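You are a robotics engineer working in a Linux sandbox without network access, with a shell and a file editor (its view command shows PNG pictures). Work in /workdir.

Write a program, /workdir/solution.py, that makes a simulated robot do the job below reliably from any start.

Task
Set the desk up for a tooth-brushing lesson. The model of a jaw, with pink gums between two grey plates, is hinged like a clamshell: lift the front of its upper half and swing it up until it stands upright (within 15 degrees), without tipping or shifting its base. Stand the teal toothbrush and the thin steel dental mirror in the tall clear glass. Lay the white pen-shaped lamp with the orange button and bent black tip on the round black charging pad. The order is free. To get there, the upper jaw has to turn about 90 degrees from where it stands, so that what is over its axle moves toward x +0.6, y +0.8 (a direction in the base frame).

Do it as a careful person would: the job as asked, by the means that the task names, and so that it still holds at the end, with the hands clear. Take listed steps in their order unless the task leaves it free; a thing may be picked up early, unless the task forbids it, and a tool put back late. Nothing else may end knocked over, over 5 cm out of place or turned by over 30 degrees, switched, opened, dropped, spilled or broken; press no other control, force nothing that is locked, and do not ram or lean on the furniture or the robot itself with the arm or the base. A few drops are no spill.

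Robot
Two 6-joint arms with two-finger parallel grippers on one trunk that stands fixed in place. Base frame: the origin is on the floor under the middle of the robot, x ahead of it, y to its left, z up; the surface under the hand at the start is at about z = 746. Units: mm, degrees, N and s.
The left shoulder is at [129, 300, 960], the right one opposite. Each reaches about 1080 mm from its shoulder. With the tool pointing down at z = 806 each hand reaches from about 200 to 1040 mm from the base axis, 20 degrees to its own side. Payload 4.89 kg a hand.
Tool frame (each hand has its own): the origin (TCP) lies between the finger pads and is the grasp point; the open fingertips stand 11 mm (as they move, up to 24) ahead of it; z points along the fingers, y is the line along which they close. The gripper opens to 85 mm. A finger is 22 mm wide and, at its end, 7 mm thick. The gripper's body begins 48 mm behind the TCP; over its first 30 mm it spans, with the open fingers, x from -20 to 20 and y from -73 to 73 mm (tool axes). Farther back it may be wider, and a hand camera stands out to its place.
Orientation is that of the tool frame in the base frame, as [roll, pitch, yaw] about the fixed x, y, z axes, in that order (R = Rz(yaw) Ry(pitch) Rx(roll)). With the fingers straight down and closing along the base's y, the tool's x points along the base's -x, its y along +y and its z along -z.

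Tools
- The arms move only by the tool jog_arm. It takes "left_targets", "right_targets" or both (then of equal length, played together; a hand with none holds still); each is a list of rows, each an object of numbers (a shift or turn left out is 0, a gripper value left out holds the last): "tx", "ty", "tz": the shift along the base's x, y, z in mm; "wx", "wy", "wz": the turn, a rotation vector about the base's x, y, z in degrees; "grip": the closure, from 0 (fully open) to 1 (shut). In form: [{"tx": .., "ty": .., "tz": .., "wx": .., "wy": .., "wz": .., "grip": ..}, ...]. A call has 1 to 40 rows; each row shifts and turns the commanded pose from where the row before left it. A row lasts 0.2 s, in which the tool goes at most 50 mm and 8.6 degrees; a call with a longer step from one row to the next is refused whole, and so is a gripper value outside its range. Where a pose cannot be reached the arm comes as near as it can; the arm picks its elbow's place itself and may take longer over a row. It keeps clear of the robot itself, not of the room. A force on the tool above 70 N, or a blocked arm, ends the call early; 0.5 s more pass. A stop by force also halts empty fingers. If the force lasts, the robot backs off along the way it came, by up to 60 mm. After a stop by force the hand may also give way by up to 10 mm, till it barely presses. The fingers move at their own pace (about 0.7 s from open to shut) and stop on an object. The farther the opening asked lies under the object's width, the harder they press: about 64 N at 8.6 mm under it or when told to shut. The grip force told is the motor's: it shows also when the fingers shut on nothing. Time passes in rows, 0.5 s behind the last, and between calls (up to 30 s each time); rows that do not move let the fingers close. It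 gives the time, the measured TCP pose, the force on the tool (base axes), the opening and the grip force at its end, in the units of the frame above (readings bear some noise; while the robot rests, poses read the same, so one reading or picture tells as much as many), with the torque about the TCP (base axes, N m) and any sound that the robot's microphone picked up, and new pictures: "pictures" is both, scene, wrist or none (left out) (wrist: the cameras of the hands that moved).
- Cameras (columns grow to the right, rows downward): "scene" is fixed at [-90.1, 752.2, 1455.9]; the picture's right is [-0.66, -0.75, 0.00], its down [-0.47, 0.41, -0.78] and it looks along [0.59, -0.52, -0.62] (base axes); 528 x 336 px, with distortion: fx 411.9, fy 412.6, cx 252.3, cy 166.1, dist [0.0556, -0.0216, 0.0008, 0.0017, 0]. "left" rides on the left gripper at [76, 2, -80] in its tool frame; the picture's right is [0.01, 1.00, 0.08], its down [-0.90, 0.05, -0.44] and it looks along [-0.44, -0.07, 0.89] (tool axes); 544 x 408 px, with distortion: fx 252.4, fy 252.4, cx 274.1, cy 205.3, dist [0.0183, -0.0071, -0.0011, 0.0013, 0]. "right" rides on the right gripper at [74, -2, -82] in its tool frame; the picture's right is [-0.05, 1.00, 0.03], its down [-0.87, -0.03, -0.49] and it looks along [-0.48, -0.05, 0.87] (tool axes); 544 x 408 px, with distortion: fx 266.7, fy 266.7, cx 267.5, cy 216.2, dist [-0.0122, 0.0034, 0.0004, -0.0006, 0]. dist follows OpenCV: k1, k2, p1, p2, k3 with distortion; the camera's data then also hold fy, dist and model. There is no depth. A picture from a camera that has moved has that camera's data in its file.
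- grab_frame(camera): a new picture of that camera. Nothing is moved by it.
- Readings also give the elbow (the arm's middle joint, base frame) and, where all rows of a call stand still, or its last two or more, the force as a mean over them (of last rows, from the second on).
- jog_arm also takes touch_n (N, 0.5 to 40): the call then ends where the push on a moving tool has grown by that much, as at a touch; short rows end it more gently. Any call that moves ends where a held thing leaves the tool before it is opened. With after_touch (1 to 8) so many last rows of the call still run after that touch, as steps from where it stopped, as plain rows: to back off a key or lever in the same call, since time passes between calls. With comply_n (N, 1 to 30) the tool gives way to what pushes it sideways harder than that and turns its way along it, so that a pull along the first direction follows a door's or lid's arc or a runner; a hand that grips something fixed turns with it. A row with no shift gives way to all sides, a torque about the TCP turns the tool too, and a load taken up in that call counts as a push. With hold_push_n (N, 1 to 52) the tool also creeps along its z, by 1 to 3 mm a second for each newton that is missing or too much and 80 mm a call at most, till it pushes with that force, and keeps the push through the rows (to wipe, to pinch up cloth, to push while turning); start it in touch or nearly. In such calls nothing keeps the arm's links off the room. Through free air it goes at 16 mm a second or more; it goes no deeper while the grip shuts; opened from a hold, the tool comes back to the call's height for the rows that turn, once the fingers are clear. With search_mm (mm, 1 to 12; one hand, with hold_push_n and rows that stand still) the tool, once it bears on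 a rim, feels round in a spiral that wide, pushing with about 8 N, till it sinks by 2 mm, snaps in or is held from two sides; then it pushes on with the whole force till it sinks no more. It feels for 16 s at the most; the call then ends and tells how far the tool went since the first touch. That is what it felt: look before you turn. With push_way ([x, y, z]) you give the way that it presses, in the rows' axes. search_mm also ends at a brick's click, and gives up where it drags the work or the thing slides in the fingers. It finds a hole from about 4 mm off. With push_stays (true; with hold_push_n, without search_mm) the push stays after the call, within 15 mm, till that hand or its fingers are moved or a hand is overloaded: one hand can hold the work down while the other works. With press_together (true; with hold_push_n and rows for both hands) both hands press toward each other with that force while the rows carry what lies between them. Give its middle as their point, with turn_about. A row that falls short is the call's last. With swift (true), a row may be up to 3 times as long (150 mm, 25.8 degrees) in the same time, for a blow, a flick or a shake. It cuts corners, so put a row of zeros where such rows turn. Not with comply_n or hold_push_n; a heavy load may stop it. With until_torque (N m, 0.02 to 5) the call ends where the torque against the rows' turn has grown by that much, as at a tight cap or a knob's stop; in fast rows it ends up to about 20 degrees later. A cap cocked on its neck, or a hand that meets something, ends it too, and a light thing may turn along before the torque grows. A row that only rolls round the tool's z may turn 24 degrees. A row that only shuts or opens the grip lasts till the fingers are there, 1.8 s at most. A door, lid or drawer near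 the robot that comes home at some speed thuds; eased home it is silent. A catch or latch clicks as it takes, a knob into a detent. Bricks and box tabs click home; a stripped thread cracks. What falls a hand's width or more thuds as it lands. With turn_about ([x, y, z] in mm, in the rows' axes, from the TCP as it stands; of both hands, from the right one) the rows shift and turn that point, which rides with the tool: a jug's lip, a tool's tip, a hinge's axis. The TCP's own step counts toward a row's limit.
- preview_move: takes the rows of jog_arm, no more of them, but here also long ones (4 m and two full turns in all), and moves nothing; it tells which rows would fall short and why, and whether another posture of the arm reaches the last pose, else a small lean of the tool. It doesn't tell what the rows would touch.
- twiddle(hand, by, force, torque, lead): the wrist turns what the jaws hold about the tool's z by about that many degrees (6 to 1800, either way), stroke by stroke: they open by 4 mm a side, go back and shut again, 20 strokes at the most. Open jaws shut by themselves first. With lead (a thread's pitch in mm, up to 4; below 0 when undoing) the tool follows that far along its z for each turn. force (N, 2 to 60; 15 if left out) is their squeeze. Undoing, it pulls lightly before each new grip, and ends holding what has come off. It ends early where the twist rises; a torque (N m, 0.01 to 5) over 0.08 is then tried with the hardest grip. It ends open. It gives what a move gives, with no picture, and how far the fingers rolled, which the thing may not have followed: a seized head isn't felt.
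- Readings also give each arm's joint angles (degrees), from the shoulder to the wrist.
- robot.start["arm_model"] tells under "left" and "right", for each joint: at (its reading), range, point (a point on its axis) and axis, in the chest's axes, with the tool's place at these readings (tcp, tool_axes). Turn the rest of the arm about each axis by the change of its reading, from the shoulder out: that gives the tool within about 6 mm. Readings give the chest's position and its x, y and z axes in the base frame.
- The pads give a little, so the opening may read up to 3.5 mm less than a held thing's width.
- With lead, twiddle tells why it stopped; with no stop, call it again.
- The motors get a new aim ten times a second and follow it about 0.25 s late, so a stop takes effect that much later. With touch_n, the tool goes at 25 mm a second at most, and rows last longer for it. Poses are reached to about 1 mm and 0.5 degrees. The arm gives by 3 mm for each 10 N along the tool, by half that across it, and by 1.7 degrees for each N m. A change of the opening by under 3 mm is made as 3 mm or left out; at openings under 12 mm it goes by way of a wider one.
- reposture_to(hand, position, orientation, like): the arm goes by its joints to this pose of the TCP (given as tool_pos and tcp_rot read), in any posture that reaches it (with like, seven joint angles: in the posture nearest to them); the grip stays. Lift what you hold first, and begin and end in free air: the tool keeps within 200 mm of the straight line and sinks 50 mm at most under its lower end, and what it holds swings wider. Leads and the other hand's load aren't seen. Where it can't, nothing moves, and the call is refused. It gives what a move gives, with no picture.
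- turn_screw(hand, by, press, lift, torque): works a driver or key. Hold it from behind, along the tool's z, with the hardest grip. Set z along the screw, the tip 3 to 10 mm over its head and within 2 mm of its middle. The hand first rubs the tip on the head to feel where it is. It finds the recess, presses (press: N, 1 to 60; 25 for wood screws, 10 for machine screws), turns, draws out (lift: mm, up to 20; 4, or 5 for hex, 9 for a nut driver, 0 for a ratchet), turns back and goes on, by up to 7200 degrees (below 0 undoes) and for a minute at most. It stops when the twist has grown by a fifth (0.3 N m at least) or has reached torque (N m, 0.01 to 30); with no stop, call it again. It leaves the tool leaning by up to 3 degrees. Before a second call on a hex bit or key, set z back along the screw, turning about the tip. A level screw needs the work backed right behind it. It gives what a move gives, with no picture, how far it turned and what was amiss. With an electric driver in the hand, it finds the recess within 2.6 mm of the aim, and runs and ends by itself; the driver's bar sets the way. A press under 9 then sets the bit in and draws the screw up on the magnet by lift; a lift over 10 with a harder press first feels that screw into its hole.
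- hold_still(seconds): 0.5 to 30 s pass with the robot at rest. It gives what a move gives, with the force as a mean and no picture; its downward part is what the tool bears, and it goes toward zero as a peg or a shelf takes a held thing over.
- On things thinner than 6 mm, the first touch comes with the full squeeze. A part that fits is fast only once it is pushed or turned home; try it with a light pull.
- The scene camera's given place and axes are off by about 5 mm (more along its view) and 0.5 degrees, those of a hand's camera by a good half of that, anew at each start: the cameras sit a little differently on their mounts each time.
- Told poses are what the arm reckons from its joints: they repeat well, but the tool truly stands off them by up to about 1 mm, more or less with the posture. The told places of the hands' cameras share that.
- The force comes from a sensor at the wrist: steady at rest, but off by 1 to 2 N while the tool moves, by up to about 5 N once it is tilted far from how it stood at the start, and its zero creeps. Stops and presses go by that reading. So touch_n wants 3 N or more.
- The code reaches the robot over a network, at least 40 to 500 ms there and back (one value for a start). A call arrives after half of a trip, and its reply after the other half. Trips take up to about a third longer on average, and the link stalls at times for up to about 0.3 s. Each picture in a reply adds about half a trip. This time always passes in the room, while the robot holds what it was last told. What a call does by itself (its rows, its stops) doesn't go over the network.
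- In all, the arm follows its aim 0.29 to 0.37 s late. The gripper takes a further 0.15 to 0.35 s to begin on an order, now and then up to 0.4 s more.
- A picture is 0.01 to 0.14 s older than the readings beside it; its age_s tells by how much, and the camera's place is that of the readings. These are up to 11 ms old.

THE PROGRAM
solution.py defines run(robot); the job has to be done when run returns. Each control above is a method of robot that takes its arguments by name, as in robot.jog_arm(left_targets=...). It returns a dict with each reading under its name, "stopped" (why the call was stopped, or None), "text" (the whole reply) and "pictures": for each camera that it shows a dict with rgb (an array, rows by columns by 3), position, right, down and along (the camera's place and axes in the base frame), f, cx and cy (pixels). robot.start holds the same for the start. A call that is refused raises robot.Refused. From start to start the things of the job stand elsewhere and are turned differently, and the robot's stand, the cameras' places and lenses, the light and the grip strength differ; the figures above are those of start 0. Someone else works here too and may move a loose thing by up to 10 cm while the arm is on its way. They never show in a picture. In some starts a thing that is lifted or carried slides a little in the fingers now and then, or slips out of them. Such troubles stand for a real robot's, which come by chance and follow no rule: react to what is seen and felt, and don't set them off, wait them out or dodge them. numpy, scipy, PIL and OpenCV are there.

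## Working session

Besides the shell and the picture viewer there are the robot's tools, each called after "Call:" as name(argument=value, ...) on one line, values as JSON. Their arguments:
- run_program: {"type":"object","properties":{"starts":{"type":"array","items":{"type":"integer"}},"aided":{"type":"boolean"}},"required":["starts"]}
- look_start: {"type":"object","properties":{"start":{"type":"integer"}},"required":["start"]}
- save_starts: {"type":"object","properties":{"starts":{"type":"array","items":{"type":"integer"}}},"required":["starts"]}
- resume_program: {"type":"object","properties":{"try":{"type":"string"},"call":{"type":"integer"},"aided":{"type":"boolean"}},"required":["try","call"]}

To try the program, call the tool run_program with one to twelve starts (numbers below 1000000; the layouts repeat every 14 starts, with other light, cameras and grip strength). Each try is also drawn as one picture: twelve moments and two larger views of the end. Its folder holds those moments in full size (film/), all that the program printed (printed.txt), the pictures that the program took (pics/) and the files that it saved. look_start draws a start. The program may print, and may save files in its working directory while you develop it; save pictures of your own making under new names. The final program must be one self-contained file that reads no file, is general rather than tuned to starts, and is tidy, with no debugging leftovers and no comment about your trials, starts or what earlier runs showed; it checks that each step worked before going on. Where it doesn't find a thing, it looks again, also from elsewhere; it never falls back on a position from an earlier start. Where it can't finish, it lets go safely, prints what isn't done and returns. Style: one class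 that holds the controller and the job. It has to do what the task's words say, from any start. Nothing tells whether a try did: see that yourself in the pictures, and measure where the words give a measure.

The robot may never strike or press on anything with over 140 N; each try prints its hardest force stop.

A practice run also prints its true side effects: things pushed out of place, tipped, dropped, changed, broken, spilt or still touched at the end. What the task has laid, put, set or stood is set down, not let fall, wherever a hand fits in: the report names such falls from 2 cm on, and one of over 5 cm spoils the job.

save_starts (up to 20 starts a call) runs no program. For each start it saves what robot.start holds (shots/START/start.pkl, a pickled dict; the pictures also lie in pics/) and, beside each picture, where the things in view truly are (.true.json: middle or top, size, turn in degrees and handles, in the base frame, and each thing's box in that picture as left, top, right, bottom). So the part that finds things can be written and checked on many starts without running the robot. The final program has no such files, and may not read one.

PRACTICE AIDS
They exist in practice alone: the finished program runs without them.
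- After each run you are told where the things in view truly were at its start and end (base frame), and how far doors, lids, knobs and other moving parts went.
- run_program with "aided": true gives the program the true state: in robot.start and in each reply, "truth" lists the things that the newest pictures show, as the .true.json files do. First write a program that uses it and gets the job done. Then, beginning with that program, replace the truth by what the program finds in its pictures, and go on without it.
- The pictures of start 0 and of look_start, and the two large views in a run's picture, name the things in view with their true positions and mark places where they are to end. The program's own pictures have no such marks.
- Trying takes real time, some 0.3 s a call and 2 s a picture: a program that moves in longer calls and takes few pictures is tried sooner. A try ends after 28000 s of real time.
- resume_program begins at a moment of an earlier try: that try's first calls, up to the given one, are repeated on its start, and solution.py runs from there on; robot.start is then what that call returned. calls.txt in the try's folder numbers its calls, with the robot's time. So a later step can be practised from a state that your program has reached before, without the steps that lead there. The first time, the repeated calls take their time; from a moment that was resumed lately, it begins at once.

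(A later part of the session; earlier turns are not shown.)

```bash
cd /workdir && sed -n 1,420p dev/p3_job.py
```

```text
# ---------------------------------------------------------------- the job

class Lesson:
    """Drives the robot through the job. A step that fails raises RuntimeError and is tried anew."""

    def __init__(self, robot):
        self.robot = robot
        self.reading = robot.start
        chest = np.array(robot.start["chest position"])
        self.arms = {hand: Record(base=chest + robot.start["arm_model"][hand]["point"][0], side=side)
                     for hand, side in zip(HANDS, (-1, 1))}
        self.mounts = {hand: inverse(self.pose(hand)) @ camera_pose(robot.start["pictures"][hand])
                       for hand in HANDS}
        self.corrections = {camera: np.eye(4) for camera in HANDS + ("scene",)}
        self.desk = None
        self.places = {}
        self.capsules = []
        self.jaw_angle = 0.0
        self.in_glass = {}
        self.loads = dict.fromkeys(HANDS)
        self.setbacks = 0
        self.chance = np.random.default_rng(0)

    # ------------------------------------------------------------ moving

    def pose(self, hand):
        pose = shift(*self.reading[hand + "_tool_pos"])
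        pose[:3, :3] = Rotation.from_euler("xyz", self.reading[hand + "_tcp_rot"], degrees=True).as_matrix()
        return pose

    def opening(self, hand):
        return self.reading[hand + "_grip_width"]

    def jog(self, hand, rows, **options):
        """Plays rows on one hand and tells why they were stopped, if they were."""
        for first in range(0, len(rows), MOST_ROWS):
            self.reading = self.robot.jog_arm(**{hand + "_targets": rows[first:first + MOST_ROWS]}, **options)
            if self.reading["stopped"]:
                return self.reading["stopped"]
        return None

    def follow(self, hand, path, **options):
        """Moves along a path and makes sure that the hand arrived."""
        stopped = self.jog(hand, rows_of(path) + [REST], **options)
        mm, degrees = gap_between(self.pose(hand), path[-1])
        if stopped or mm > 10 or degrees > 4:
            raise RuntimeError(stopped or f"the {hand} hand fell {mm:.0f} mm short")

    def move(self, hand, goal, mm=15.0):
        """Moves straight to a pose near by, and takes out what error is left."""
        self.follow(hand, straight(self.pose(hand), goal, mm, 3.0))
        if gap_between(self.pose(hand), goal)[0] > 0.8:
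            self.follow(hand, straight(self.pose(hand), goal, mm, 3.0))

    def feel(self, hand, goal, mm=1.0, force=3.0):
        """Creeps toward a pose and tells whether it was stopped on the way."""
        return bool(self.jog(hand, rows_of(straight(self.pose(hand), goal, mm, 1.0)) + [REST], touch_n=force))

    def set_fingers(self, hand, opening):
        self.jog(hand, [{"grip": float(np.clip(1 - opening / FULL_OPENING, 0, 1))}, REST])

    def let_go(self, hand, opening, way_out):
        """Opens the fingers a little, backs off to a pose, and opens them wide."""
        self.set_fingers(hand, opening)
        self.loads[hand] = None
        self.follow(hand, straight(self.pose(hand), way_out, 8.0, 3.0))
        self.set_fingers(hand, FULL_OPENING)

    # ------------------------------------------------------------ planning

    def obstacles(self, ignore=()):
        found = [(name, block(self.desk, *corners)) for name, corners in KEEP_OUT.items()]
        found += [("trunk", block(np.eye(4), *corners)) for corners in TRUNK]
        found += [("capsule", block(shift(*spot), (0, 0, -7), (0, 0, 7), 18)) for spot in self.capsules]
        if "glass" not in self.places:
            found.append(("glass", block(self.desk, (*WORK_AREA[0], 0), (*WORK_AREA[1], FILLED_HEIGHT))))
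        for name, pose in self.places.items():
            found += [(name, part) for part in blocks_of(name, pose, self.jaw_angle, self.in_glass)]
        return [obstacle for name, obstacle in found if name not in ignore]

    def tool_balls(self, hand, opening=None, load=None):
        balls = gripper_balls(self.opening(hand) if opening is None else opening)
        load = load or self.loads[hand]
        return np.vstack([balls, rod_balls(load.name, load.pose)]) if load else balls

    def room(self, hand, poses, opening=None, ignore=(), load=None):
        """For each pose, the arm's least distance from the furniture and things; -inf out of reach."""
        reached = posture(self.arms[hand], poses).reached
        result = np.full(len(poses), -np.inf)
        if reached.any():
            middles, radii = arm_balls(self.arms[hand], poses[reached], self.tool_balls(hand, opening, load))
            result[reached] = np.min([(distance_to(obstacle, middles) - radii).min(axis=1)
                                      for obstacle in self.obstacles(ignore)], axis=0)
        return result

    def arms_apart(self, hand, poses, other_poses=None):
        """The least distances between the arms, with the other hand as it stands unless its poses are given."""
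        other = OTHER[hand]
        other_poses = self.pose(other)[None] if other_poses is None else other_poses
        return least_gaps(arm_balls(self.arms[hand], poses, self.tool_balls(hand)),
                          arm_balls(self.arms[other], other_poses, self.tool_balls(other)))

    def rank(self, options, wanted, least, **how):
        """The options (cost, hand, poses) that leave at least so much room, cheapest first.
        Room short of that wanted costs extra, and after setbacks chance gives other options a turn."""
        ranked = []
        for hand in HANDS:
            mine = [option for option in options if option.hand == hand]
            if mine:
                rooms = self.room(hand, np.concatenate([option.poses for option in mine]), **how)
                for option, room in zip(mine, rooms.reshape(len(mine), -1).min(axis=1)):
                    if room > least:
                        option.cost += 100 * max(1 - room / wanted, 0) ** 2 + 8 * self.setbacks * self.chance.random()
                        ranked.append(option)
        return sorted(ranked, key=lambda option: option.cost)

    def detours(self, hand, ends):
        """Batches of ways between two poses, each a list of stops: plain ways first, random ones last."""
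        base, lowest = self.arms[hand].base, ends[:, 2, 3].min()
        direct = sweep(self.arms[hand], *ends, 30.0, 10.0)
        across = unit(np.cross(EZ, ends[1, :3, 3] - ends[0, :3, 3]))
        batch = [[]] + [[shift(*aside * across) @ direct[len(direct) // 2]]
                        for aside in both_signs(40, 80, 120, 170) if self.loads[hand]]
        for pull, erect in ((0, False), (100, False), (-80, False), (0, True), (150, True), (250, False)):
            for rise in (0, 45, 90, 140, 200, 280, 380):
                stops = [shift(*pull * unit(base - end[:3, 3])[:2], max(lowest + rise - end[2, 3], 0)) @ end
                         for end in ends]
                batch.append([frame(stop[:3, 3], -EZ, base - stop[:3, 3]) if erect else stop for stop in stops])
            yield batch
            batch = []
        for spread in (60, 100, 150):
            yield [[shift(*self.chance.normal((0, 0, spread / 2), spread)) @ end for end in ends] for _ in range(20)]

    def exposure(self, hand, poses):
        """For each pose, what it costs that a held thing would fall far, or off the desk, if it slipped."""
        x, _, height = carry(inverse(self.desk), poses[:, :3, 3]).T
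        return bool(self.loads[hand]) * (height / 50 + np.clip((DESK_FRONT + 80 - x) / 20, 0, 6))

    def route(self, hand, goal):
        """A short path to a pose that keeps well clear of everything and that the arm can follow, or None."""
        arm, start = self.arms[hand], self.pose(hand)
        pace = (36.0, 6.5) if self.loads[hand] else (48.0, 8.3)
        ends, refusals = np.array([start, goal]), 0
        if self.arms_apart(hand, ends)[1] < 5:
            return None
        margin = min(self.room(hand, ends).min() - 2, 15.0) if posture(arm, ends).reached.all() else 0.0
        apart = min(self.arms_apart(hand, ends).min() - 2, 25.0)
        for batch in self.detours(hand, ends):
            ways = []
            for stops in ([start, *way, goal] for way in batch):
                legs = [sweep(arm, a, b, *pace)[1:] for a, b in zip(stops, stops[1:])
                        if b is goal or not np.allclose(a, b)]
                path = np.concatenate([start[None]] + legs)
                if posture(arm, path[1:]).reached.all():
                    room = self.room(hand, path[1:])
                    if room.min() > margin:
                        tightness = (np.maximum(50 - room, 0) / 15) ** 2
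                        ways.append((np.sum(1 + tightness + self.exposure(hand, path[1:])), path))
            for _, path in sorted(ways, key=lambda way: way[0]):
                if self.arms_apart(hand, path).min() > apart:
                    if self.in_reach(hand, path):
                        return path
                    refusals += 1
                    if refusals == 6:
                        return None
        return None

    def in_reach(self, hand, path):
        """Asks the robot whether it can follow a path from where it stands."""
        few = path[np.unique(np.linspace(0, len(path) - 1, MOST_ROWS + 1).astype(int))]
        return "fall short" not in self.robot.preview_move(**{hand + "_targets": rows_of(few)})["text"]

    def approach(self, plans):
        """Takes a hand to the first pose of the best plan that it can get to, and returns that plan.
        The other hand makes way unless it holds something."""
        for plan in plans[:4] + plans[4:100:8]:
            hand, other = plan.hand, OTHER[plan.hand]
            crowded = not self.loads[other] and self.arms_apart(hand, plan.poses).min() < 60
            path = None if crowded else self.route(hand, plan.poses[0])
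            if path is None and not self.loads[other]:
                self.park(other, plan.poses)
                if self.arms_apart(hand, plan.poses).min() > 20:
                    path = self.route(hand, plan.poses[0])
            if path is not None:
                self.follow(hand, path)
                return plan
        raise RuntimeError("there is no room or reach for the hand")

    def park(self, hand, other_poses=None):
        """Takes a hand up and out to its own side, clear of where the other hand is or will be."""
        arm, options = self.arms[hand], []
        for out, aside, up in product((380, 300, 200), (-150, -40, 60, 180, 300), (190, 280)):
            goal = frame(arm.base + (out, -arm.side * aside, up), -EZ, self.pose(hand)[:3, 0])
            gap = self.arms_apart(hand, goal[None], other_poses).min()
            cost = 0.1 * np.linalg.norm(goal[:3, 3] - self.pose(hand)[:3, 3]) + max(250 - gap, 0)
            options += [Record(cost=cost, hand=hand, poses=goal[None]),
                        Record(cost=cost + 10, hand=hand, poses=frame(goal[:3, 3], -EZ, -EX)[None])]
        for plan in self.rank(options, 70, 25)[:8]:
            if gap_between(self.pose(hand), plan.poses[0])[0] < 10:
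                return
            path = self.route(hand, plan.poses[0])
            if path is not None:
                self.follow(hand, path)
                return

    # ------------------------------------------------------------ looking

    def snap(self, camera):
        picture = self.robot.grab_frame(camera=camera)["pictures"][camera]
        arms = [arm_balls(self.arms[hand], self.pose(hand)[None], gripper_balls(self.opening(hand)))
                for hand in HANDS]
        balls = np.vstack([np.column_stack([middles[0], radii]) for middles, radii in arms])
        return make_view(camera, picture, self.corrections[camera], balls)

    def look(self, target, distance, ways, tops=(), hands=HANDS, clear_of=None):
        """Pictures a target from about one of the given directions, with one of tops at the picture's top,
        and if it can be, clear of the poses that the other hand is about to take."""
        options = []
        for hand, way in product(hands, ways):
            now, mount = self.pose(hand), self.mounts[hand]
            aim = inverse(frame(mount[:3, 3], mount[:3, :3] @ (0, -0.2, 1), EX))
            facing = frame(target, -way, np.array([0.6, 0.7, 0.1]))
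            for lean, around in [(0, 0), *product((12, 25, 40, 55), range(0, 360, 45))]:
                leaning = facing @ turn(turn(EZ, around)[:3, 0], lean)
                for roll, scale in product(range(0, 360, 30), (1, 1.35, 1.8, 2.4)):
                    camera = leaning @ flat_pose(0, 0, -scale * distance, roll)
                    pose = camera @ aim
                    cost = lean + 40 * (scale - 1) + 25 * min((1 - camera[:3, 0] @ top for top in tops), default=0) \
                        + 2 * (3 - np.trace(pose[:3, :3].T @ now[:3, :3])) \
                        + 0.02 * np.linalg.norm(pose[:3, 3] - now[:3, 3]) + 30 * bool(self.loads[hand])
                    options.append(Record(cost=cost, hand=hand, poses=pose[None]))
        plans = [plan for plan in self.rank(options, 50, 20)[:400]
                 if not self.loads[OTHER[plan.hand]] or self.arms_apart(plan.hand, plan.poses)[0] > 35]
        if clear_of is not None:
            plans.sort(key=lambda plan: plan.cost + max(70 - self.arms_apart(plan.hand, plan.poses, clear_of).min(), 0))
        return self.snap(self.approach(plans).hand)

    def overview(self):
        """Pictures of the whole work area by both hands, each leaning three ways."""
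        views, axes = [], self.desk[:3, :3]
        for hand, stops in zip(HANDS, ((640, 420, 520), (130, 180, 330))):
            for y, way, top in zip(stops, ((-0.3, 0, 1), (0, 0.3, 1), (0, -0.3, 1)), (-EX, -EY, EY)):
                views.append(self.look(carry(self.desk, [(0, y, 0)])[0], 380, [axes @ way], [axes @ top], [hand]))
        return views

    def survey(self):
        """Finds the desk, learns how the hand cameras sit, and notes where everything lies."""
        views = [self.snap(camera) for camera in self.corrections]
        pad = find_pad(views, USUAL_DESK_HEIGHT)
        if pad.score < 1.56:
            for hand in HANDS:
                self.move(hand, self.pose(hand) @ turn(EZ, (-1) ** self.setbacks * 45 * (self.setbacks + 1)))
            raise RuntimeError("the charging pad is not to be seen")
        self.desk = desk_frame(views, pad.pose[:3, 3])
        self.desk[2, 3] = USUAL_DESK_HEIGHT
        self.places = {}
        views = views[:2] + self.overview()
        fitted = calibrate(views, self.desk)
        if fitted.support < 100:
            raise RuntimeError("the pictures of the desk do not agree")
        self.corrections.update(fitted.corrections)
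        pad = fit(views, "pad", fitted.desk, (40, 40, 0, 0, 0, 0), 2.0)
        self.desk = self.places["pad"] = desk_frame(views, pad.pose[:3, 3])
        self.capsules = find_capsules(views, self.desk)
        for name in ("tray", "glass", "jaw", *LONG_THINGS):
            found = find(views, name, self.level_of(name), *WORK_AREA, self.vacant)[0]
            if found.score > 0.6:
                self.places[name] = found.pose
        if "glass" not in self.places:
            self.locate("glass")

    def look_of(self, name):
        return "lower jaw" if name == "jaw" and self.jaw_angle > 5 else name

    def level_of(self, name):
        """The desk's frame, raised to about where a resting thing's own frame lies."""
        height = LONG_THINGS[name].axis_height + 2 if name in LONG_THINGS else HINGE_HEIGHT * (name == "jaw")
        return self.desk @ shift(z=height)

    def in_tray(self, point):
        return "tray" in self.places and all(np.abs(carry(inverse(self.places["tray"]), [point])[0, :2]) < TRAY_HALF)

    def floor_under(self, point):
        """The height of what a thing would lie on at this point."""
        if np.linalg.norm((point - self.places["pad"][:3, 3])[:2]) < PAD_RADIUS:
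            return self.desk[2, 3] + PAD_HEIGHT
        return self.desk[2, 3] + TRAY_FLOOR * self.in_tray(point)

    def vacant(self, name, poses):
        """For each pose, whether a long thing can lie there, rather than in another thing or off the desk."""
        if name not in LONG_THINGS or "glass" not in self.places:
            return np.ones(len(poses), bool)
        points = carry(poses, rod_balls(name, np.eye(4))[:, :3])
        gaps = np.min([distance_to(obstacle, points) for obstacle in self.obstacles((name, "desk", "pad"))], axis=0)
        return (np.mean(gaps < 3, axis=1) < 0.45) & (carry(inverse(self.desk), points.mean(axis=1))[:, 0] > DESK_FRONT)

    def inspect(self, name, guess):
        """Looks for a thing around a guessed pose, from both sides. Returns the views that show it, if any do."""
        look = self.look_of(name)
        for _ in range(2):
            middle, across = carry(guess, [LOOKS[name].middle])[0], guess[:3, 1]
            slant = 0.3 if name in LONG_THINGS else 0.6
            views = [self.look(middle, 220 if name in LONG_THINGS else 260, [EZ + side * slant * across],
                               [across, -across] if name in LONG_THINGS else []) for side in (1, -1)]
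            level = self.level_of(name)
            if name in LONG_THINGS:
                level[2, 3] += self.floor_under(middle) - self.desk[2, 3] - 2
            around = carry(inverse(self.desk), [middle])[0, :2]
            fits = [settle(views, look, guess), *find(views, look, level, around - 230, around + 230, self.vacant)]
            found = max(fits, key=lambda result: result.score)
            if found.score > 1 and gap_between(guess, found.pose)[0] < 45:
                self.places[name] = found.pose
                if name in LONG_THINGS:
                    tray = find(views, "tray", self.desk, around - 230, around + 230, self.vacant)[0]
                    if tray.score > 1.5:
                        self.places["tray"] = tray.pose
                return views
            if found.score > 0.6:
                guess = found.pose
        return []

    def locate(self, name):
        """Looks for a thing where it was last seen, then all over the desk. Returns the views that show it."""
        views = self.inspect(name, self.places[name]) if name in self.places else []
        if not views:
            if name != "pad":
                self.places.pop(name, None)
            for guess in find(self.overview(), self.look_of(name), self.level_of(name), *WORK_AREA, self.vacant)[:2]:
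                views = views or self.inspect(name, guess.pose)
        if not views:
            raise RuntimeError(f"the {name} is not to be seen")
        return views

    def confirm(self, name, views, look=None):
        """Makes sure that a thing still is where it was, and returns its pose as these views show it."""
        found = settle(views, look or name, self.places[name])
        if found.score < 0.85:
            raise RuntimeError(f"the {name} is no longer where it was")
        return found.pose

    # ------------------------------------------------------------ picking and placing

    def holder_of(self, name):
        return next((hand for hand, load in self.loads.items() if load and load.name == name), None)

    def holds(self, hand, name):
        """Whether the fingers stand as far apart as they do on that thing."""
        least, most = LONG_THINGS[name].widths
        return least < self.opening(hand) < most

    def check_load(self, hand):
        if not self.holds(hand, self.loads[hand].name):
            raise RuntimeError(f"the {self.loads[hand].name} has left the fingers")

    def lies_in_tray(self, name):
        return self.in_tray(carry(self.places[name], [LOOKS[name].middle])[0])

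    def plan_pick(self, name, on_top=False):
        """Ways to take a lying thing across its body, with the fingertips down on what it lies on,
        or else to set the shut fingers on top of it."""
        thing, place, plans = LONG_THINGS[name], self.places[name], []
        onward = [self.over_pad()] if name == "lamp" else []
        extra = FINGER_BACK if self.lies_in_tray(name) and not on_top else 0
        for opening in (0,) if on_top else thing.openings:
            options = []
            for (order, along), flip, pitch, lean in product(
                    enumerate(thing.grips), (0, 180), both_signs(0, 12, 22, 30, 38, 45), both_signs(*thing.leans)):
                spot = place @ shift(along)
                spot[2, 3] = self.floor_under(spot[:3, 3]) + FINGER_HALF_WIDTH * np.sin(np.radians(abs(pitch))) \
                    + (opening / 2 + 7) * np.sin(np.radians(abs(lean))) + 2 * thing.radius * on_top
                grasp = spot @ turn(EX, 180 + lean) @ turn(EY, pitch) @ flat_pose(0.2 * pitch, 0, -FINGERTIP, flip)
                poses = np.array([shift(z=45) @ grasp, shift(z=20) @ grasp, grasp, *onward])
                cost = 3 * order + 0.5 * abs(pitch) + 20 * abs(lean) / thing.radius + thing.openings[0] - opening
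                options += [Record(cost=cost + 0.03 * np.linalg.norm(poses[-1, :3, 3] - self.arms[hand].base)
                                   - 2 * grasp[:3, 0] @ self.pose(hand)[:3, 0],
                                   hand=hand, poses=poses, grasp=grasp, lean=lean, opening=opening) for hand in HANDS]
            plans += self.rank(options, extra + 5 + thing.radius, extra + 0.5,
                               opening=opening, ignore=(name, "desk", "pad"))
        return sorted(plans, key=lambda plan: plan.cost)

    def draw_from_wall(self, name):
        """Slides a thing toward the tray's middle, with the shut fingers resting on it."""
        plan = self.approach(self.plan_pick(name, on_top=True))
        hand, across = plan.hand, self.places[name][:3, 1]
        pull = shift(*30 * across * np.sign(across @ (self.places["tray"] - plan.grasp)[:3, 3]))
        self.set_fingers(hand, 0)
        if self.feel(hand, shift(z=-7) @ plan.grasp, 2.0):
            self.jog(hand, rows_of(straight(np.eye(4), pull, 3.0)), hold_push_n=4.0, push_way=[0, 0, -1])
        self.let_go(hand, 0, shift(z=45) @ self.pose(hand))

    def pick(self, name):
        """Picks a lying thing up, and returns the hand that holds it."""
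        views = self.locate(name)
        if self.lies_in_tray(name) and not self.plan_pick(name):
            self.draw_from_wall(name)
            views = self.locate(name)
        roll = lamp_roll(views, self.places[name]) if name == "lamp" else 0
        plan = self.approach(self.plan_pick(name))
        hand, place = plan.hand, self.confirm(name, [self.snap(plan.hand)], "held lamp" if roll else loose_look(name))
        grasp = place @ inverse(self.places[name]) @ plan.grasp
        grasp[2, 3] = plan.grasp[2, 3]
        self.set_fingers(hand, plan.opening)
        self.move(hand, shift(z=28) @ grasp)
        if not self.feel(hand, shift(z=5) @ grasp, 3.0, 4.0):
            self.feel(hand, shift(z=-7) @ grasp)
        if self.pose(hand)[2, 3] > grasp[2, 3] + 2 + LONG_THINGS[name].radius:
            self.let_go(hand, plan.opening, plan.poses[0])
            raise RuntimeError(f"the fingers met something beside the {name}")
        self.set_fingers(hand, 0)
        if not self.holds(hand, name):
            self.let_go(hand, plan.opening, plan.poses[0])
            raise RuntimeError(f"the fingers missed the {name}")
        held = inverse(self.pose(hand)) @ place @ turn(EX, roll + plan.lean / 2)
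        held[1, 3] = 0
        self.loads[hand] = Record(name=name, pose=held, as_taken=held, by_head=False)
        del self.places[name]
        self.follow(hand, straight(self.pose(hand), shift(z=45) @ self.pose(hand), 10.0))
        self.check_load(hand)
        return hand
```

```bash
cd /workdir && sed -n 420,820p dev/p3_job.py
```

```text
    def set_down(self, hand, places):
        """Lays what a hand holds down at the best of some places (cost, pose), feeling for the ground."""
        load = self.loads[hand]
        options = [Record(cost=cost, hand=hand, place=place,
                          poses=np.array([shift(z=32) @ place, place]) @ inverse(load.pose)) for cost, place in places]
        lifted = self.rank(options, 40, 3, opening=self.opening(hand) + 16, ignore=("pad", "desk"))
        plan = self.approach([plan for plan in lifted[:150] if self.room(hand, plan.poses[:1])[0] > 22])
        self.check_load(hand)
        if not self.feel(hand, shift(z=6) @ plan.poses[1], 2.5):
            self.feel(hand, shift(z=-10) @ plan.poses[1])
        self.check_load(hand)
        self.places[load.name] = flat_pose(*plan.place[:3, 3], yaw_of(plan.place))
        self.let_go(hand, self.opening(hand) + 16, shift(z=60) @ self.pose(hand))

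    # ------------------------------------------------------------ the jaw

    def measure_jaw(self):
        """Finds where the jaw stands and how far it is open."""
        views, angles = self.locate("jaw"), np.arange(97.0)
        scores = agreement(views, "upper jaw", np.array([self.places["jaw"] @ turn(EY, a) for a in angles]))
        if scores.max() < 1:
            raise RuntimeError("the upper jaw is not to be seen")
        angle = angles[np.argmax(scores)]
        self.jaw_angle = angle if angle > 2 else 0.0

    def arc(self, hold, goal, count):
        """The poses of a tool that holds the upper plate's front while this swings to an angle.
        Under way it turns a little ahead and bears on the hinge, so that a stiff one cannot lift the base."""
        angles = np.linspace(self.jaw_angle, goal, count)
        leads = np.minimum(3 + (angles - angles[0]) / 16, np.interp(angles, (40, 90), (5.5, 1)))
        pushes = np.interp(angles, (30, 80), (0, 4))
        leads[0] = pushes[0] = 0
        return np.array([self.places["jaw"] @ turn(EY, angle) @ shift(*PLATE_FRONT + push * EX) @ turn(EY, lead) @ hold
                         for angle, lead, push in zip(angles, leads, pushes)])

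    def plan_swing(self):
        """Ways to take the front of the upper plate by its sides and swing it upright, or else half way."""
        goals = [UPRIGHT, UPRIGHT - 5] + [UPRIGHT / 2] * int(self.jaw_angle < UPRIGHT / 4)
        options = []
        for goal, slant, flip in product(goals, range(0, 101, 4), (0, 180)):
            hold = turn(EY, 180 - slant) @ flat_pose(0, 0, -8, flip)
            clear = shift(*CLEAR_OF_PLATE) @ hold
            (before, after), arc = self.arc(clear, goal, 2), self.arc(hold, goal, 10)
            poses = np.array([before, *arc, after])
            cost = 30 * poses[:, 2, 2].max() + UPRIGHT - goal
            options += [Record(cost=cost + 0.01 * np.linalg.norm(before[:3, 3] - self.pose(hand)[:3, 3]),
                               hand=hand, poses=poses, hold=hold, goal=goal)
                        for hand in HANDS if np.abs(np.diff(posture(self.arms[hand], poses).roll)).max() < 60]
        return self.rank(options, 20, 2, opening=PLATE_OPENING, ignore=("jaw",))

    def swing_jaw(self):
        plan = self.approach(self.plan_swing())
        hand, (before, take) = plan.hand, plan.poses[:2]
        if not self.jaw_angle:
            self.confirm("jaw", [self.snap(hand)])
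        self.set_fingers(hand, PLATE_OPENING)
        if not self.feel(hand, take, 4.0, 4.0):
            self.move(hand, take)
            self.set_fingers(hand, 0)
        if abs(self.opening(hand) - PLATE_WIDTH) > 5:
            self.let_go(hand, PLATE_OPENING, before)
            raise RuntimeError("the fingers missed the upper jaw")
        self.jog(hand, rows_of(self.arc(plan.hold, plan.goal, 37)) + [REST], touch_n=30.0)
        self.jaw_angle = min(self.jaw_angle + gap_between(take, self.pose(hand))[1], plan.goal)
        self.let_go(hand, PLATE_OPENING, self.pose(hand) @ inverse(take) @ before)

    def open_jaw(self):
        self.measure_jaw()
        while self.jaw_angle < UPRIGHT - 10:
            before = self.jaw_angle
            self.swing_jaw()
            self.measure_jaw()
            if self.jaw_angle < before + 4:
                raise RuntimeError(f"the jaw stays open by only {self.jaw_angle:.0f} degrees")

    # ------------------------------------------------------------ handing over

    def measure_load(self, hand, next_poses=None):
        """Finds how a long thing sits in the fingers, with the other hand looking from the side."""
        load, tool = self.loads[hand], self.pose(hand)
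        name, rod = "held " + load.name, tool @ load.as_taken
        target = carry(rod, [30 * EX if load.by_head else LOOKS[name].middle])[0]
        ways = [unit(way * tool[:3, 1] + 0.35 * EZ) for way in (1, -1)]
        side = self.look(target, 210, ways, hands=[OTHER[hand]], clear_of=next_poses)
        views = [side, self.snap(hand)]
        self.check_load(hand)
        pinch = frame(carry(tool, [16 * EZ])[0], np.cross(rod[:3, 0], tool[:3, 1]), rod[:3, 0])
        rough, slide, skew = (0, 11, 6) if load.by_head else (30, 30, 0)
        found = fit([side], name, rod, (rough, 0, 12, 0, 24, 0), (3, 0, 3, 0, 1.5, 0), pivot=pinch)
        found = fit(views, name, found.pose, (slide, 1, 1, 0, 1, skew), 1.2, pivot=pinch)
        if found.score < 1:
            raise RuntimeError(f"the {load.name} is not to be seen in the fingers")
        load.pose = inverse(tool) @ found.pose

    def side_holds(self, giver, sides=(0, 90, 180, 270)):
        """Tool poses, in a held thing's frame, that take it across, clear of the giver's gripper.
        They come from the given sides: 0 is from below, 180 from above."""
        load, holds = self.loads[giver], []
        middles, radii = np.hsplit(gripper_balls(HANDOVER_OPENING), [3])
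        for side, flip in product(sides, (0, 180)):
            poses = np.array([shift(along) @ turn(EX, side) @ flat_pose(0, 0, -12, flip)
                              for along in LONG_THINGS[load.name].side_grips])
            gaps = least_gaps((carry(load.pose @ poses, middles), radii[:, 0]), (middles[None], radii[:, 0]))
            holds += list(poses[gaps > 14][:1])
        return holds

    def free_space(self, spots):
        """How far these points are from the things on the desk and from its edge, seen from above."""
        local = carry(inverse(self.desk), spots)
        below = spots - np.outer(local[:, 2] - 10, EZ)
        return np.min([local[:, 0] - DESK_FRONT]
                      + [distance_to(obstacle, below) for obstacle in self.obstacles(("desk",))], axis=0)

    def plan_handover(self, giver, holds):
        """Places where the giver can hold its rod out, each with the hold that the other hand takes there."""
        taker, load = OTHER[giver], self.loads[giver]
        middle = np.mean(LONG_THINGS[load.name].ends)
        toward = unit(self.arms[taker].base - self.arms[giver].base)
        attitudes = []
        for around, tilt, roll in product(both_signs(0, 25, 50), (45, 60, 30, 80), (0, 90, 180, 270)):
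            tool = turn(EZ, around) @ frame((0, 0, 0), -EZ, toward) @ turn(EY, tilt) @ turn(EZ, roll)
            tool = shift(*-carry(tool @ load.pose, [middle * EX])[0]) @ tool
            for hold in holds:
                pointing = (tool @ load.pose @ hold)[:3, 2]
                if pointing[2] < 0.2 and pointing @ toward < -0.2:
                    cost = 0.1 * abs(around) + 20 * (pointing[2] + 1) ** 2 + 20 * (tool[2, 2] + 1) ** 2
                    attitudes.append(Record(cost=cost, tool=tool, hold=hold))
        local = np.array(list(product(range(-440, 161, 60), range(0, 701, 70), (130, 190, 260, 340))))
        spots = carry(self.desk, local)
        spot_costs = 0.3 * np.maximum(DESK_FRONT + 140 - local[:, 0], 0) + 0.1 * local[:, 2] \
            + 0.2 * np.maximum(100 - self.free_space(spots), 0) + 8 * self.setbacks * self.chance.random(len(spots)) \
            + 0.02 * np.linalg.norm(spots - self.pose(giver)[:3, 3], axis=1)
        costs = spot_costs[:, None] + [attitude.cost for attitude in attitudes]
        order, plans, fingers = np.argsort(costs, axis=None), [], gripper_balls(HANDOVER_OPENING)
        for first in range(0, len(order), 400):
            pairs = list(zip(*np.unravel_index(order[first:first + 400], costs.shape)))
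            gives = np.array([shift(*spots[i]) @ attitudes[k].tool for i, k in pairs])
            takes = gives @ load.pose @ np.array([attitudes[k].hold for _, k in pairs])
            good = np.arange(len(pairs))
            for hand, poses in ((taker, takes), (giver, gives), (giver, gives @ shift(z=-70)),
                                *((taker, takes @ turn(axis, tilt) @ shift(z=back))
                                  for axis, tilt, back in product((EX, EY), (8, -8), (10, -60)))):
                good = good[self.room(hand, poses[good]) > 30]
            plans += [Record(hand=giver, poses=gives[[i]], hold=attitudes[pairs[i][1]].hold) for i in good
                      if least_gaps(arm_balls(self.arms[giver], gives[[i]], fingers),
                                    arm_balls(self.arms[taker], takes[[i]], fingers))[0] > 12]
            if len(plans) >= 8:
                break
        return plans

    def hand_over(self, giver, holds, by_head=False):
        """Passes a long thing to the other hand, which takes one of these holds. Returns that hand."""
        taker, load = OTHER[giver], self.loads[giver]
        hold = self.approach(self.plan_handover(giver, holds)).hold
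        self.measure_load(giver)
        take = self.pose(giver) @ load.pose @ hold
        self.set_fingers(taker, HANDOVER_OPENING)
        self.approach(self.rank([Record(cost=0, hand=taker, poses=np.array([take @ shift(z=-60), take]))], 30, 10))
        if not self.feel(taker, take, 5.0, 5.0):
            self.move(taker, take)
            self.set_fingers(taker, 0)
        if not self.holds(taker, load.name):
            self.let_go(taker, HANDOVER_OPENING, take @ shift(z=-60))
            raise RuntimeError(f"the {taker} hand missed the {load.name}")
        self.loads[taker] = Record(name=load.name, pose=inverse(hold), as_taken=inverse(hold), by_head=by_head)
        self.let_go(giver, HANDOVER_OPENING, self.pose(giver) @ shift(z=-70))
        self.check_load(taker)
        return taker

    # ------------------------------------------------------------ the lamp

    def over_pad(self):
        return frame(self.places["pad"][:3, 3] + 60 * EZ, -EZ, -self.desk[:3, 0])

    def can_right_lamp(self):
        return all(posture(arm, self.over_pad()[None]).reached[0] for arm in self.arms.values())

    def lamp_on_pad(self):
        views = self.locate("lamp")
        if settle(views, "pad", self.places["pad"]).score < 1:
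            self.locate("pad")
        if lamp_roll(views, self.places["lamp"]) and self.can_right_lamp():
            return False
        offset = carry(self.places["lamp"], [LAMP_BALANCE * EX])[0] - self.places["pad"][:3, 3]
        return np.linalg.norm(offset[:2]) < 30

    def lay_lamp(self):
        """Lays the lamp on the pad. If it has rolled over, the other hand first takes it from the button's side."""
        hand = self.holder_of("lamp") or self.pick("lamp")
        if self.loads[hand].pose[2, 2] > -0.5 and self.can_right_lamp():
            hand = self.hand_over(hand, self.side_holds(hand, [180]))
        now = yaw_of(self.pose(hand) @ self.loads[hand].pose)
        on_pad = shift(-LAMP_BALANCE, 0, PAD_HEIGHT + LONG_THINGS["lamp"].axis_height)
        self.set_down(hand, [(0.1 * abs(spin), flat_pose(*self.places["pad"][:3, 3], now + spin) @ on_pad)
                             for spin in range(-180, 180, 15)])
        if not self.lamp_on_pad():
            raise RuntimeError("the lamp does not lie on the pad with its button up")

    def keep_lamp(self):
        if self.holder_of("lamp") or not self.lamp_on_pad():
            self.lay_lamp()

    # ------------------------------------------------------------ the mirror and the toothbrush

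    def head_holds(self, hand, name):
        """Tool poses, in a rod's frame, in which a hand holds its head and can reach into the glass with it."""
        thing = LONG_THINGS[name]
        head = frame((thing.ends[1] - thing.head_depth + 6) * EX, -EX, EZ)
        for pitches in ((0,), (20, -20)):
            holds = [head @ turn(EZ, roll) @ turn(EY, pitch) @ shift(z=6 - FINGERTIP)
                     for roll, pitch in product(thing.head_rolls, pitches)]
            holds = [hold for hold in holds
                     if self.plan_insertion(hand, Record(name=name, pose=inverse(shift(25) @ hold)))]
            if holds:
                return holds
        return []

    def way_into_glass(self, load, side, around, lean):
        """Tool poses that bring a rod's foot in over the rim and down to the bottom, leaning to one side."""
        glass, offset = self.places["glass"][:3, 3], LONG_THINGS[load.name].foot_offset * side
        mouth = glass + (11 if self.in_glass else 5) * side + GLASS_HEIGHT * EZ
        upright = turn(EZ, around) @ turn(EY, -90) @ inverse(load.pose)
        return np.array([shift(*mouth + 28 * EZ) @ lean @ upright, shift(*mouth - 20 * EZ) @ lean @ upright,
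                         shift(*glass + offset + (GLASS_HEIGHT - 70) * EZ) @ upright,
                         shift(*glass + offset + GLASS_FLOOR * EZ) @ turn(np.cross(EZ, side), 2) @ upright])

    def plan_insertion(self, hand, load):
        """Ways into the glass, best those that show the fingers' sides to the other hand's camera."""
        leans = [(0, np.eye(4))] + [(degrees, turn(turn(EZ, way)[:3, 0], degrees))
                                    for degrees, way in product((7, 14), range(0, 360, 45))]
        to_other, options = unit(self.from_glass(self.arms[OTHER[hand]].base)), []
        for veer, around, (degrees, lean) in product(both_signs(0, 45), range(0, 360, 20), leans):
            side = turn(EZ, veer)[:3, :3] @ self.free_side()
            poses = self.way_into_glass(load, side, around, lean)
            rolls = posture(self.arms[hand], np.array([self.pose(hand), poses[0]])).roll
            cost = 0.3 * abs(veer) + 2 * degrees + 0.03 * np.ptp(rolls) + 20 * abs(poses[0, :3, 0] @ to_other)
            options.append(Record(cost=cost, hand=hand, poses=poses, side=side, around=around, lean=lean))
        return self.rank(options, 35, 8, opening=20, ignore=("glass", "desk", "capsule", "pad", "tray", *LONG_THINGS))

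    def from_glass(self, point):
        """The level way from the glass to a point."""
        return (point - self.places["glass"][:3, 3]) * (1, 1, 0)

    def free_side(self):
        """The side of the glass for the next rod: across from the first, which leans toward the jaw."""
        if self.in_glass:
            return -next(iter(self.in_glass.values()))
        return unit(self.from_glass(self.places.get("jaw", self.desk)[:3, 3]))

    def glass_views(self):
        """New pictures by both hands as they stand, but only those that show the glass in its place."""
        return [view for view in map(self.snap, HANDS) if settle([view], "glass", self.places["glass"]).score > 0.7]

    def hover_over_glass(self, hand):
        """Shows an upright rod to the other hand, brings its foot over the glass, and returns the plan."""
        load, plans = self.loads[hand], self.plan_insertion(hand, self.loads[hand])
        to_other = self.from_glass(self.arms[OTHER[hand]].base)
        nearer = shift(*max(np.linalg.norm(to_other) - SIGHT_RANGE, 0) * (unit(to_other) + 0.15 * EZ))
        for plan in plans:
            plan.poses[0] = nearer @ plan.poses[0]
        plan = self.approach(plans)
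        self.measure_load(hand, plan.poses)
        plans = self.plan_insertion(hand, load)
        plan = self.approach(sorted(plans, key=lambda plan: plan.cost + gap_between(self.pose(hand), plan.poses[0])[1]))
        self.places["glass"] = shift(*self.confirm("glass", self.glass_views())[:2, 3], self.desk[2, 3])
        plan.poses = self.way_into_glass(load, plan.side, plan.around, plan.lean)
        self.move(hand, plan.poses[0])
        return plan

    def lower_into_glass(self, hand):
        load, plan = self.loads[hand], self.hover_over_glass(hand)
        way = plan.poses
        touched = any(self.feel(hand, goal, 4.0, 4.0) for goal in (way[1], way[2], shift(z=10) @ way[3])) \
            or self.feel(hand, shift(z=-22) @ way[3])
        self.check_load(hand)
        if not (touched and self.pose(hand)[2, 3] < way[3, 2, 3] + 12 and self.glass_views()):
            for goal in way[::-1]:
                if goal[2, 3] > self.pose(hand)[2, 3]:
                    self.move(hand, goal)
            raise RuntimeError(f"the {load.name} did not come to stand on the bottom of the glass")
        self.in_glass[load.name] = plan.side
        self.let_go(hand, self.opening(hand) + 9, shift(z=60) @ self.pose(hand))

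    def stands_in_glass(self, name):
        """Looks whether a rod is in the glass, and notes which way it leans.
        It has to show more plainly if it was not felt to reach the bottom."""
        views, look = self.locate("glass"), "standing " + name
        glass = self.places["glass"]
        views.append(self.look(glass[:3, 3] + 100 * EZ, 240, [EZ + 0.8 * way * glass[:3, 0] for way in (1, -1)]))
        poses = np.array([glass @ flat_pose(0, 0, GLASS_FLOOR, way) @ turn(EY, lean - 90) @ turn(EX, roll)
                          for way, lean, roll in product(range(0, 360, 5), range(4, 15), range(0, 360, 40))])
        guess = poses[np.argmax(agreement(views, look, poses, 1.5))]
        found = fit(views, look, guess, (2, 2, 2, 10, 9, 9), (2, 2, 2, 10, 3, 3), pivot=guess @ shift(135))
        if found.score < (1 if name in self.in_glass else 1.25):
            return False
        self.in_glass[name] = unit(self.from_glass(carry(found.pose, [135 * EX])[0]))
        return True

    def stand(self, name):
        hand = self.holder_of(name)
        if self.setbacks and hand:
            self.locate("glass")
        elif self.setbacks and name not in self.places and self.stands_in_glass(name):
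            return
        hand = hand or self.pick(name)
        self.in_glass.pop(name, None)
        if not self.loads[hand].by_head:
            if not self.head_holds(OTHER[hand], name):
                hand = self.hand_over(hand, self.side_holds(hand))
            hand = self.hand_over(hand, self.head_holds(OTHER[hand], name), by_head=True)
        self.lower_into_glass(hand)
        if not self.stands_in_glass(name):
            raise RuntimeError(f"the {name} is not to be seen in the glass")

    # ------------------------------------------------------------ the whole job

    def recover(self):
        """After a setback: notes what has left the fingers, and frees and opens the empty hands."""
        for hand, load in self.loads.items():
            if load and not self.holds(hand, load.name):
                fallen = self.pose(hand) @ load.pose
                self.places[load.name] = flat_pose(*fallen[:2, 3], self.level_of(load.name)[2, 3], yaw_of(fallen))
                self.loads[hand] = None
            if not self.loads[hand] and self.opening(hand) < FULL_OPENING - 10:
                self.let_go(hand, self.opening(hand) + 12, self.pose(hand) @ shift(z=-40))

    def attempt(self, step, tries):
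        """Runs a step till it works, and tells whether it did. setbacks counts how often the last trouble came."""
        troubles, self.setbacks = [], 0
        while len(troubles) < tries:
            try:
                self.recover()
                step()
                return True
            except (RuntimeError, self.robot.Refused) as trouble:
                print("Setback:", trouble)
                troubles.append(str(trouble))
                self.setbacks = troubles.count(troubles[-1])
        return False

    def put_away(self):
        """Lays whatever is still held on a free part of the desk, as flat as the hand allows."""
        spots = carry(self.desk, list(product(range(-60, 181, 40), range(100, 701, 40), [0])))
        spots = spots[np.argsort(-self.free_space(spots))[:25]]
        for hand in filter(self.loads.get, HANDS):
            if self.setbacks and not self.loads[OTHER[hand]]:
                hand = self.hand_over(hand, self.side_holds(hand))
            thing = LONG_THINGS[self.loads[hand].name]
            lying = shift(-np.mean(thing.ends), 0, thing.radius)
            tilts = (25, 40, 60) if self.loads[hand].by_head else (0,)
            ways = [(2 * tilt + roll, turn(EZ, yaw) @ lying @ turn(EY, -tilt) @ turn(EX, roll))
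                    for yaw, tilt, roll in product(range(0, 360, 30), tilts, range(0, 360, 90))]
            self.set_down(hand, [(order + cost, shift(*spot) @ way)
                                 for order, spot in enumerate(spots) for cost, way in ways])

    def carry_out(self, step, tries):
        """Attempts a step, and tells whether it worked. If not, what is still held is laid down."""
        done = self.attempt(step, tries)
        if not done and not self.attempt(self.put_away, 3):
            print("Not done: laying down what is still held")
        return done

    def withdraw(self):
        for hand in HANDS:
            self.park(hand)

    def jaw_first(self):
        """Whether an open jaw is less in the way of the rods than the filled glass is in the way of the jaw."""
        if not {"jaw", "toothbrush"} <= set(self.places):
            return True
        costs = []
        for angle, in_glass in ((UPRIGHT, {}), (0.0, {"toothbrush": -self.free_side()})):
            self.jaw_angle, self.in_glass = angle, {}
            picks = self.plan_pick("toothbrush")
            self.jaw_angle, self.in_glass = 0.0, in_glass
            costs.append(sum(plans[0].cost if plans else 1000 for plans in (picks, self.plan_swing())))
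        self.in_glass = {}
        return costs[0] <= costs[1] + 2

    def work(self):
        if not self.attempt(self.survey, 5):
            print("Not done: the whole job, as the desk and its things were not found.")
            return
        steps = [("laying the lamp on its pad", self.lay_lamp),
                 ("standing the mirror in the glass", lambda: self.stand("mirror")),
                 ("standing the toothbrush in the glass", lambda: self.stand("toothbrush"))]
        steps.insert(1 if self.jaw_first() else 3, ("opening the jaw", self.open_jaw))
        steps.append(("leaving the lamp on its pad", self.keep_lamp))
        for tries in (9, 4):
            steps = [(words, step) for words, step in steps if not self.carry_out(step, tries)]
        for words, _ in steps:
            print("Not done:", words)
        if not self.attempt(self.withdraw, 2):
            print("Not done: taking the hands clear")


def run(robot):
    Lesson(robot).work()
```

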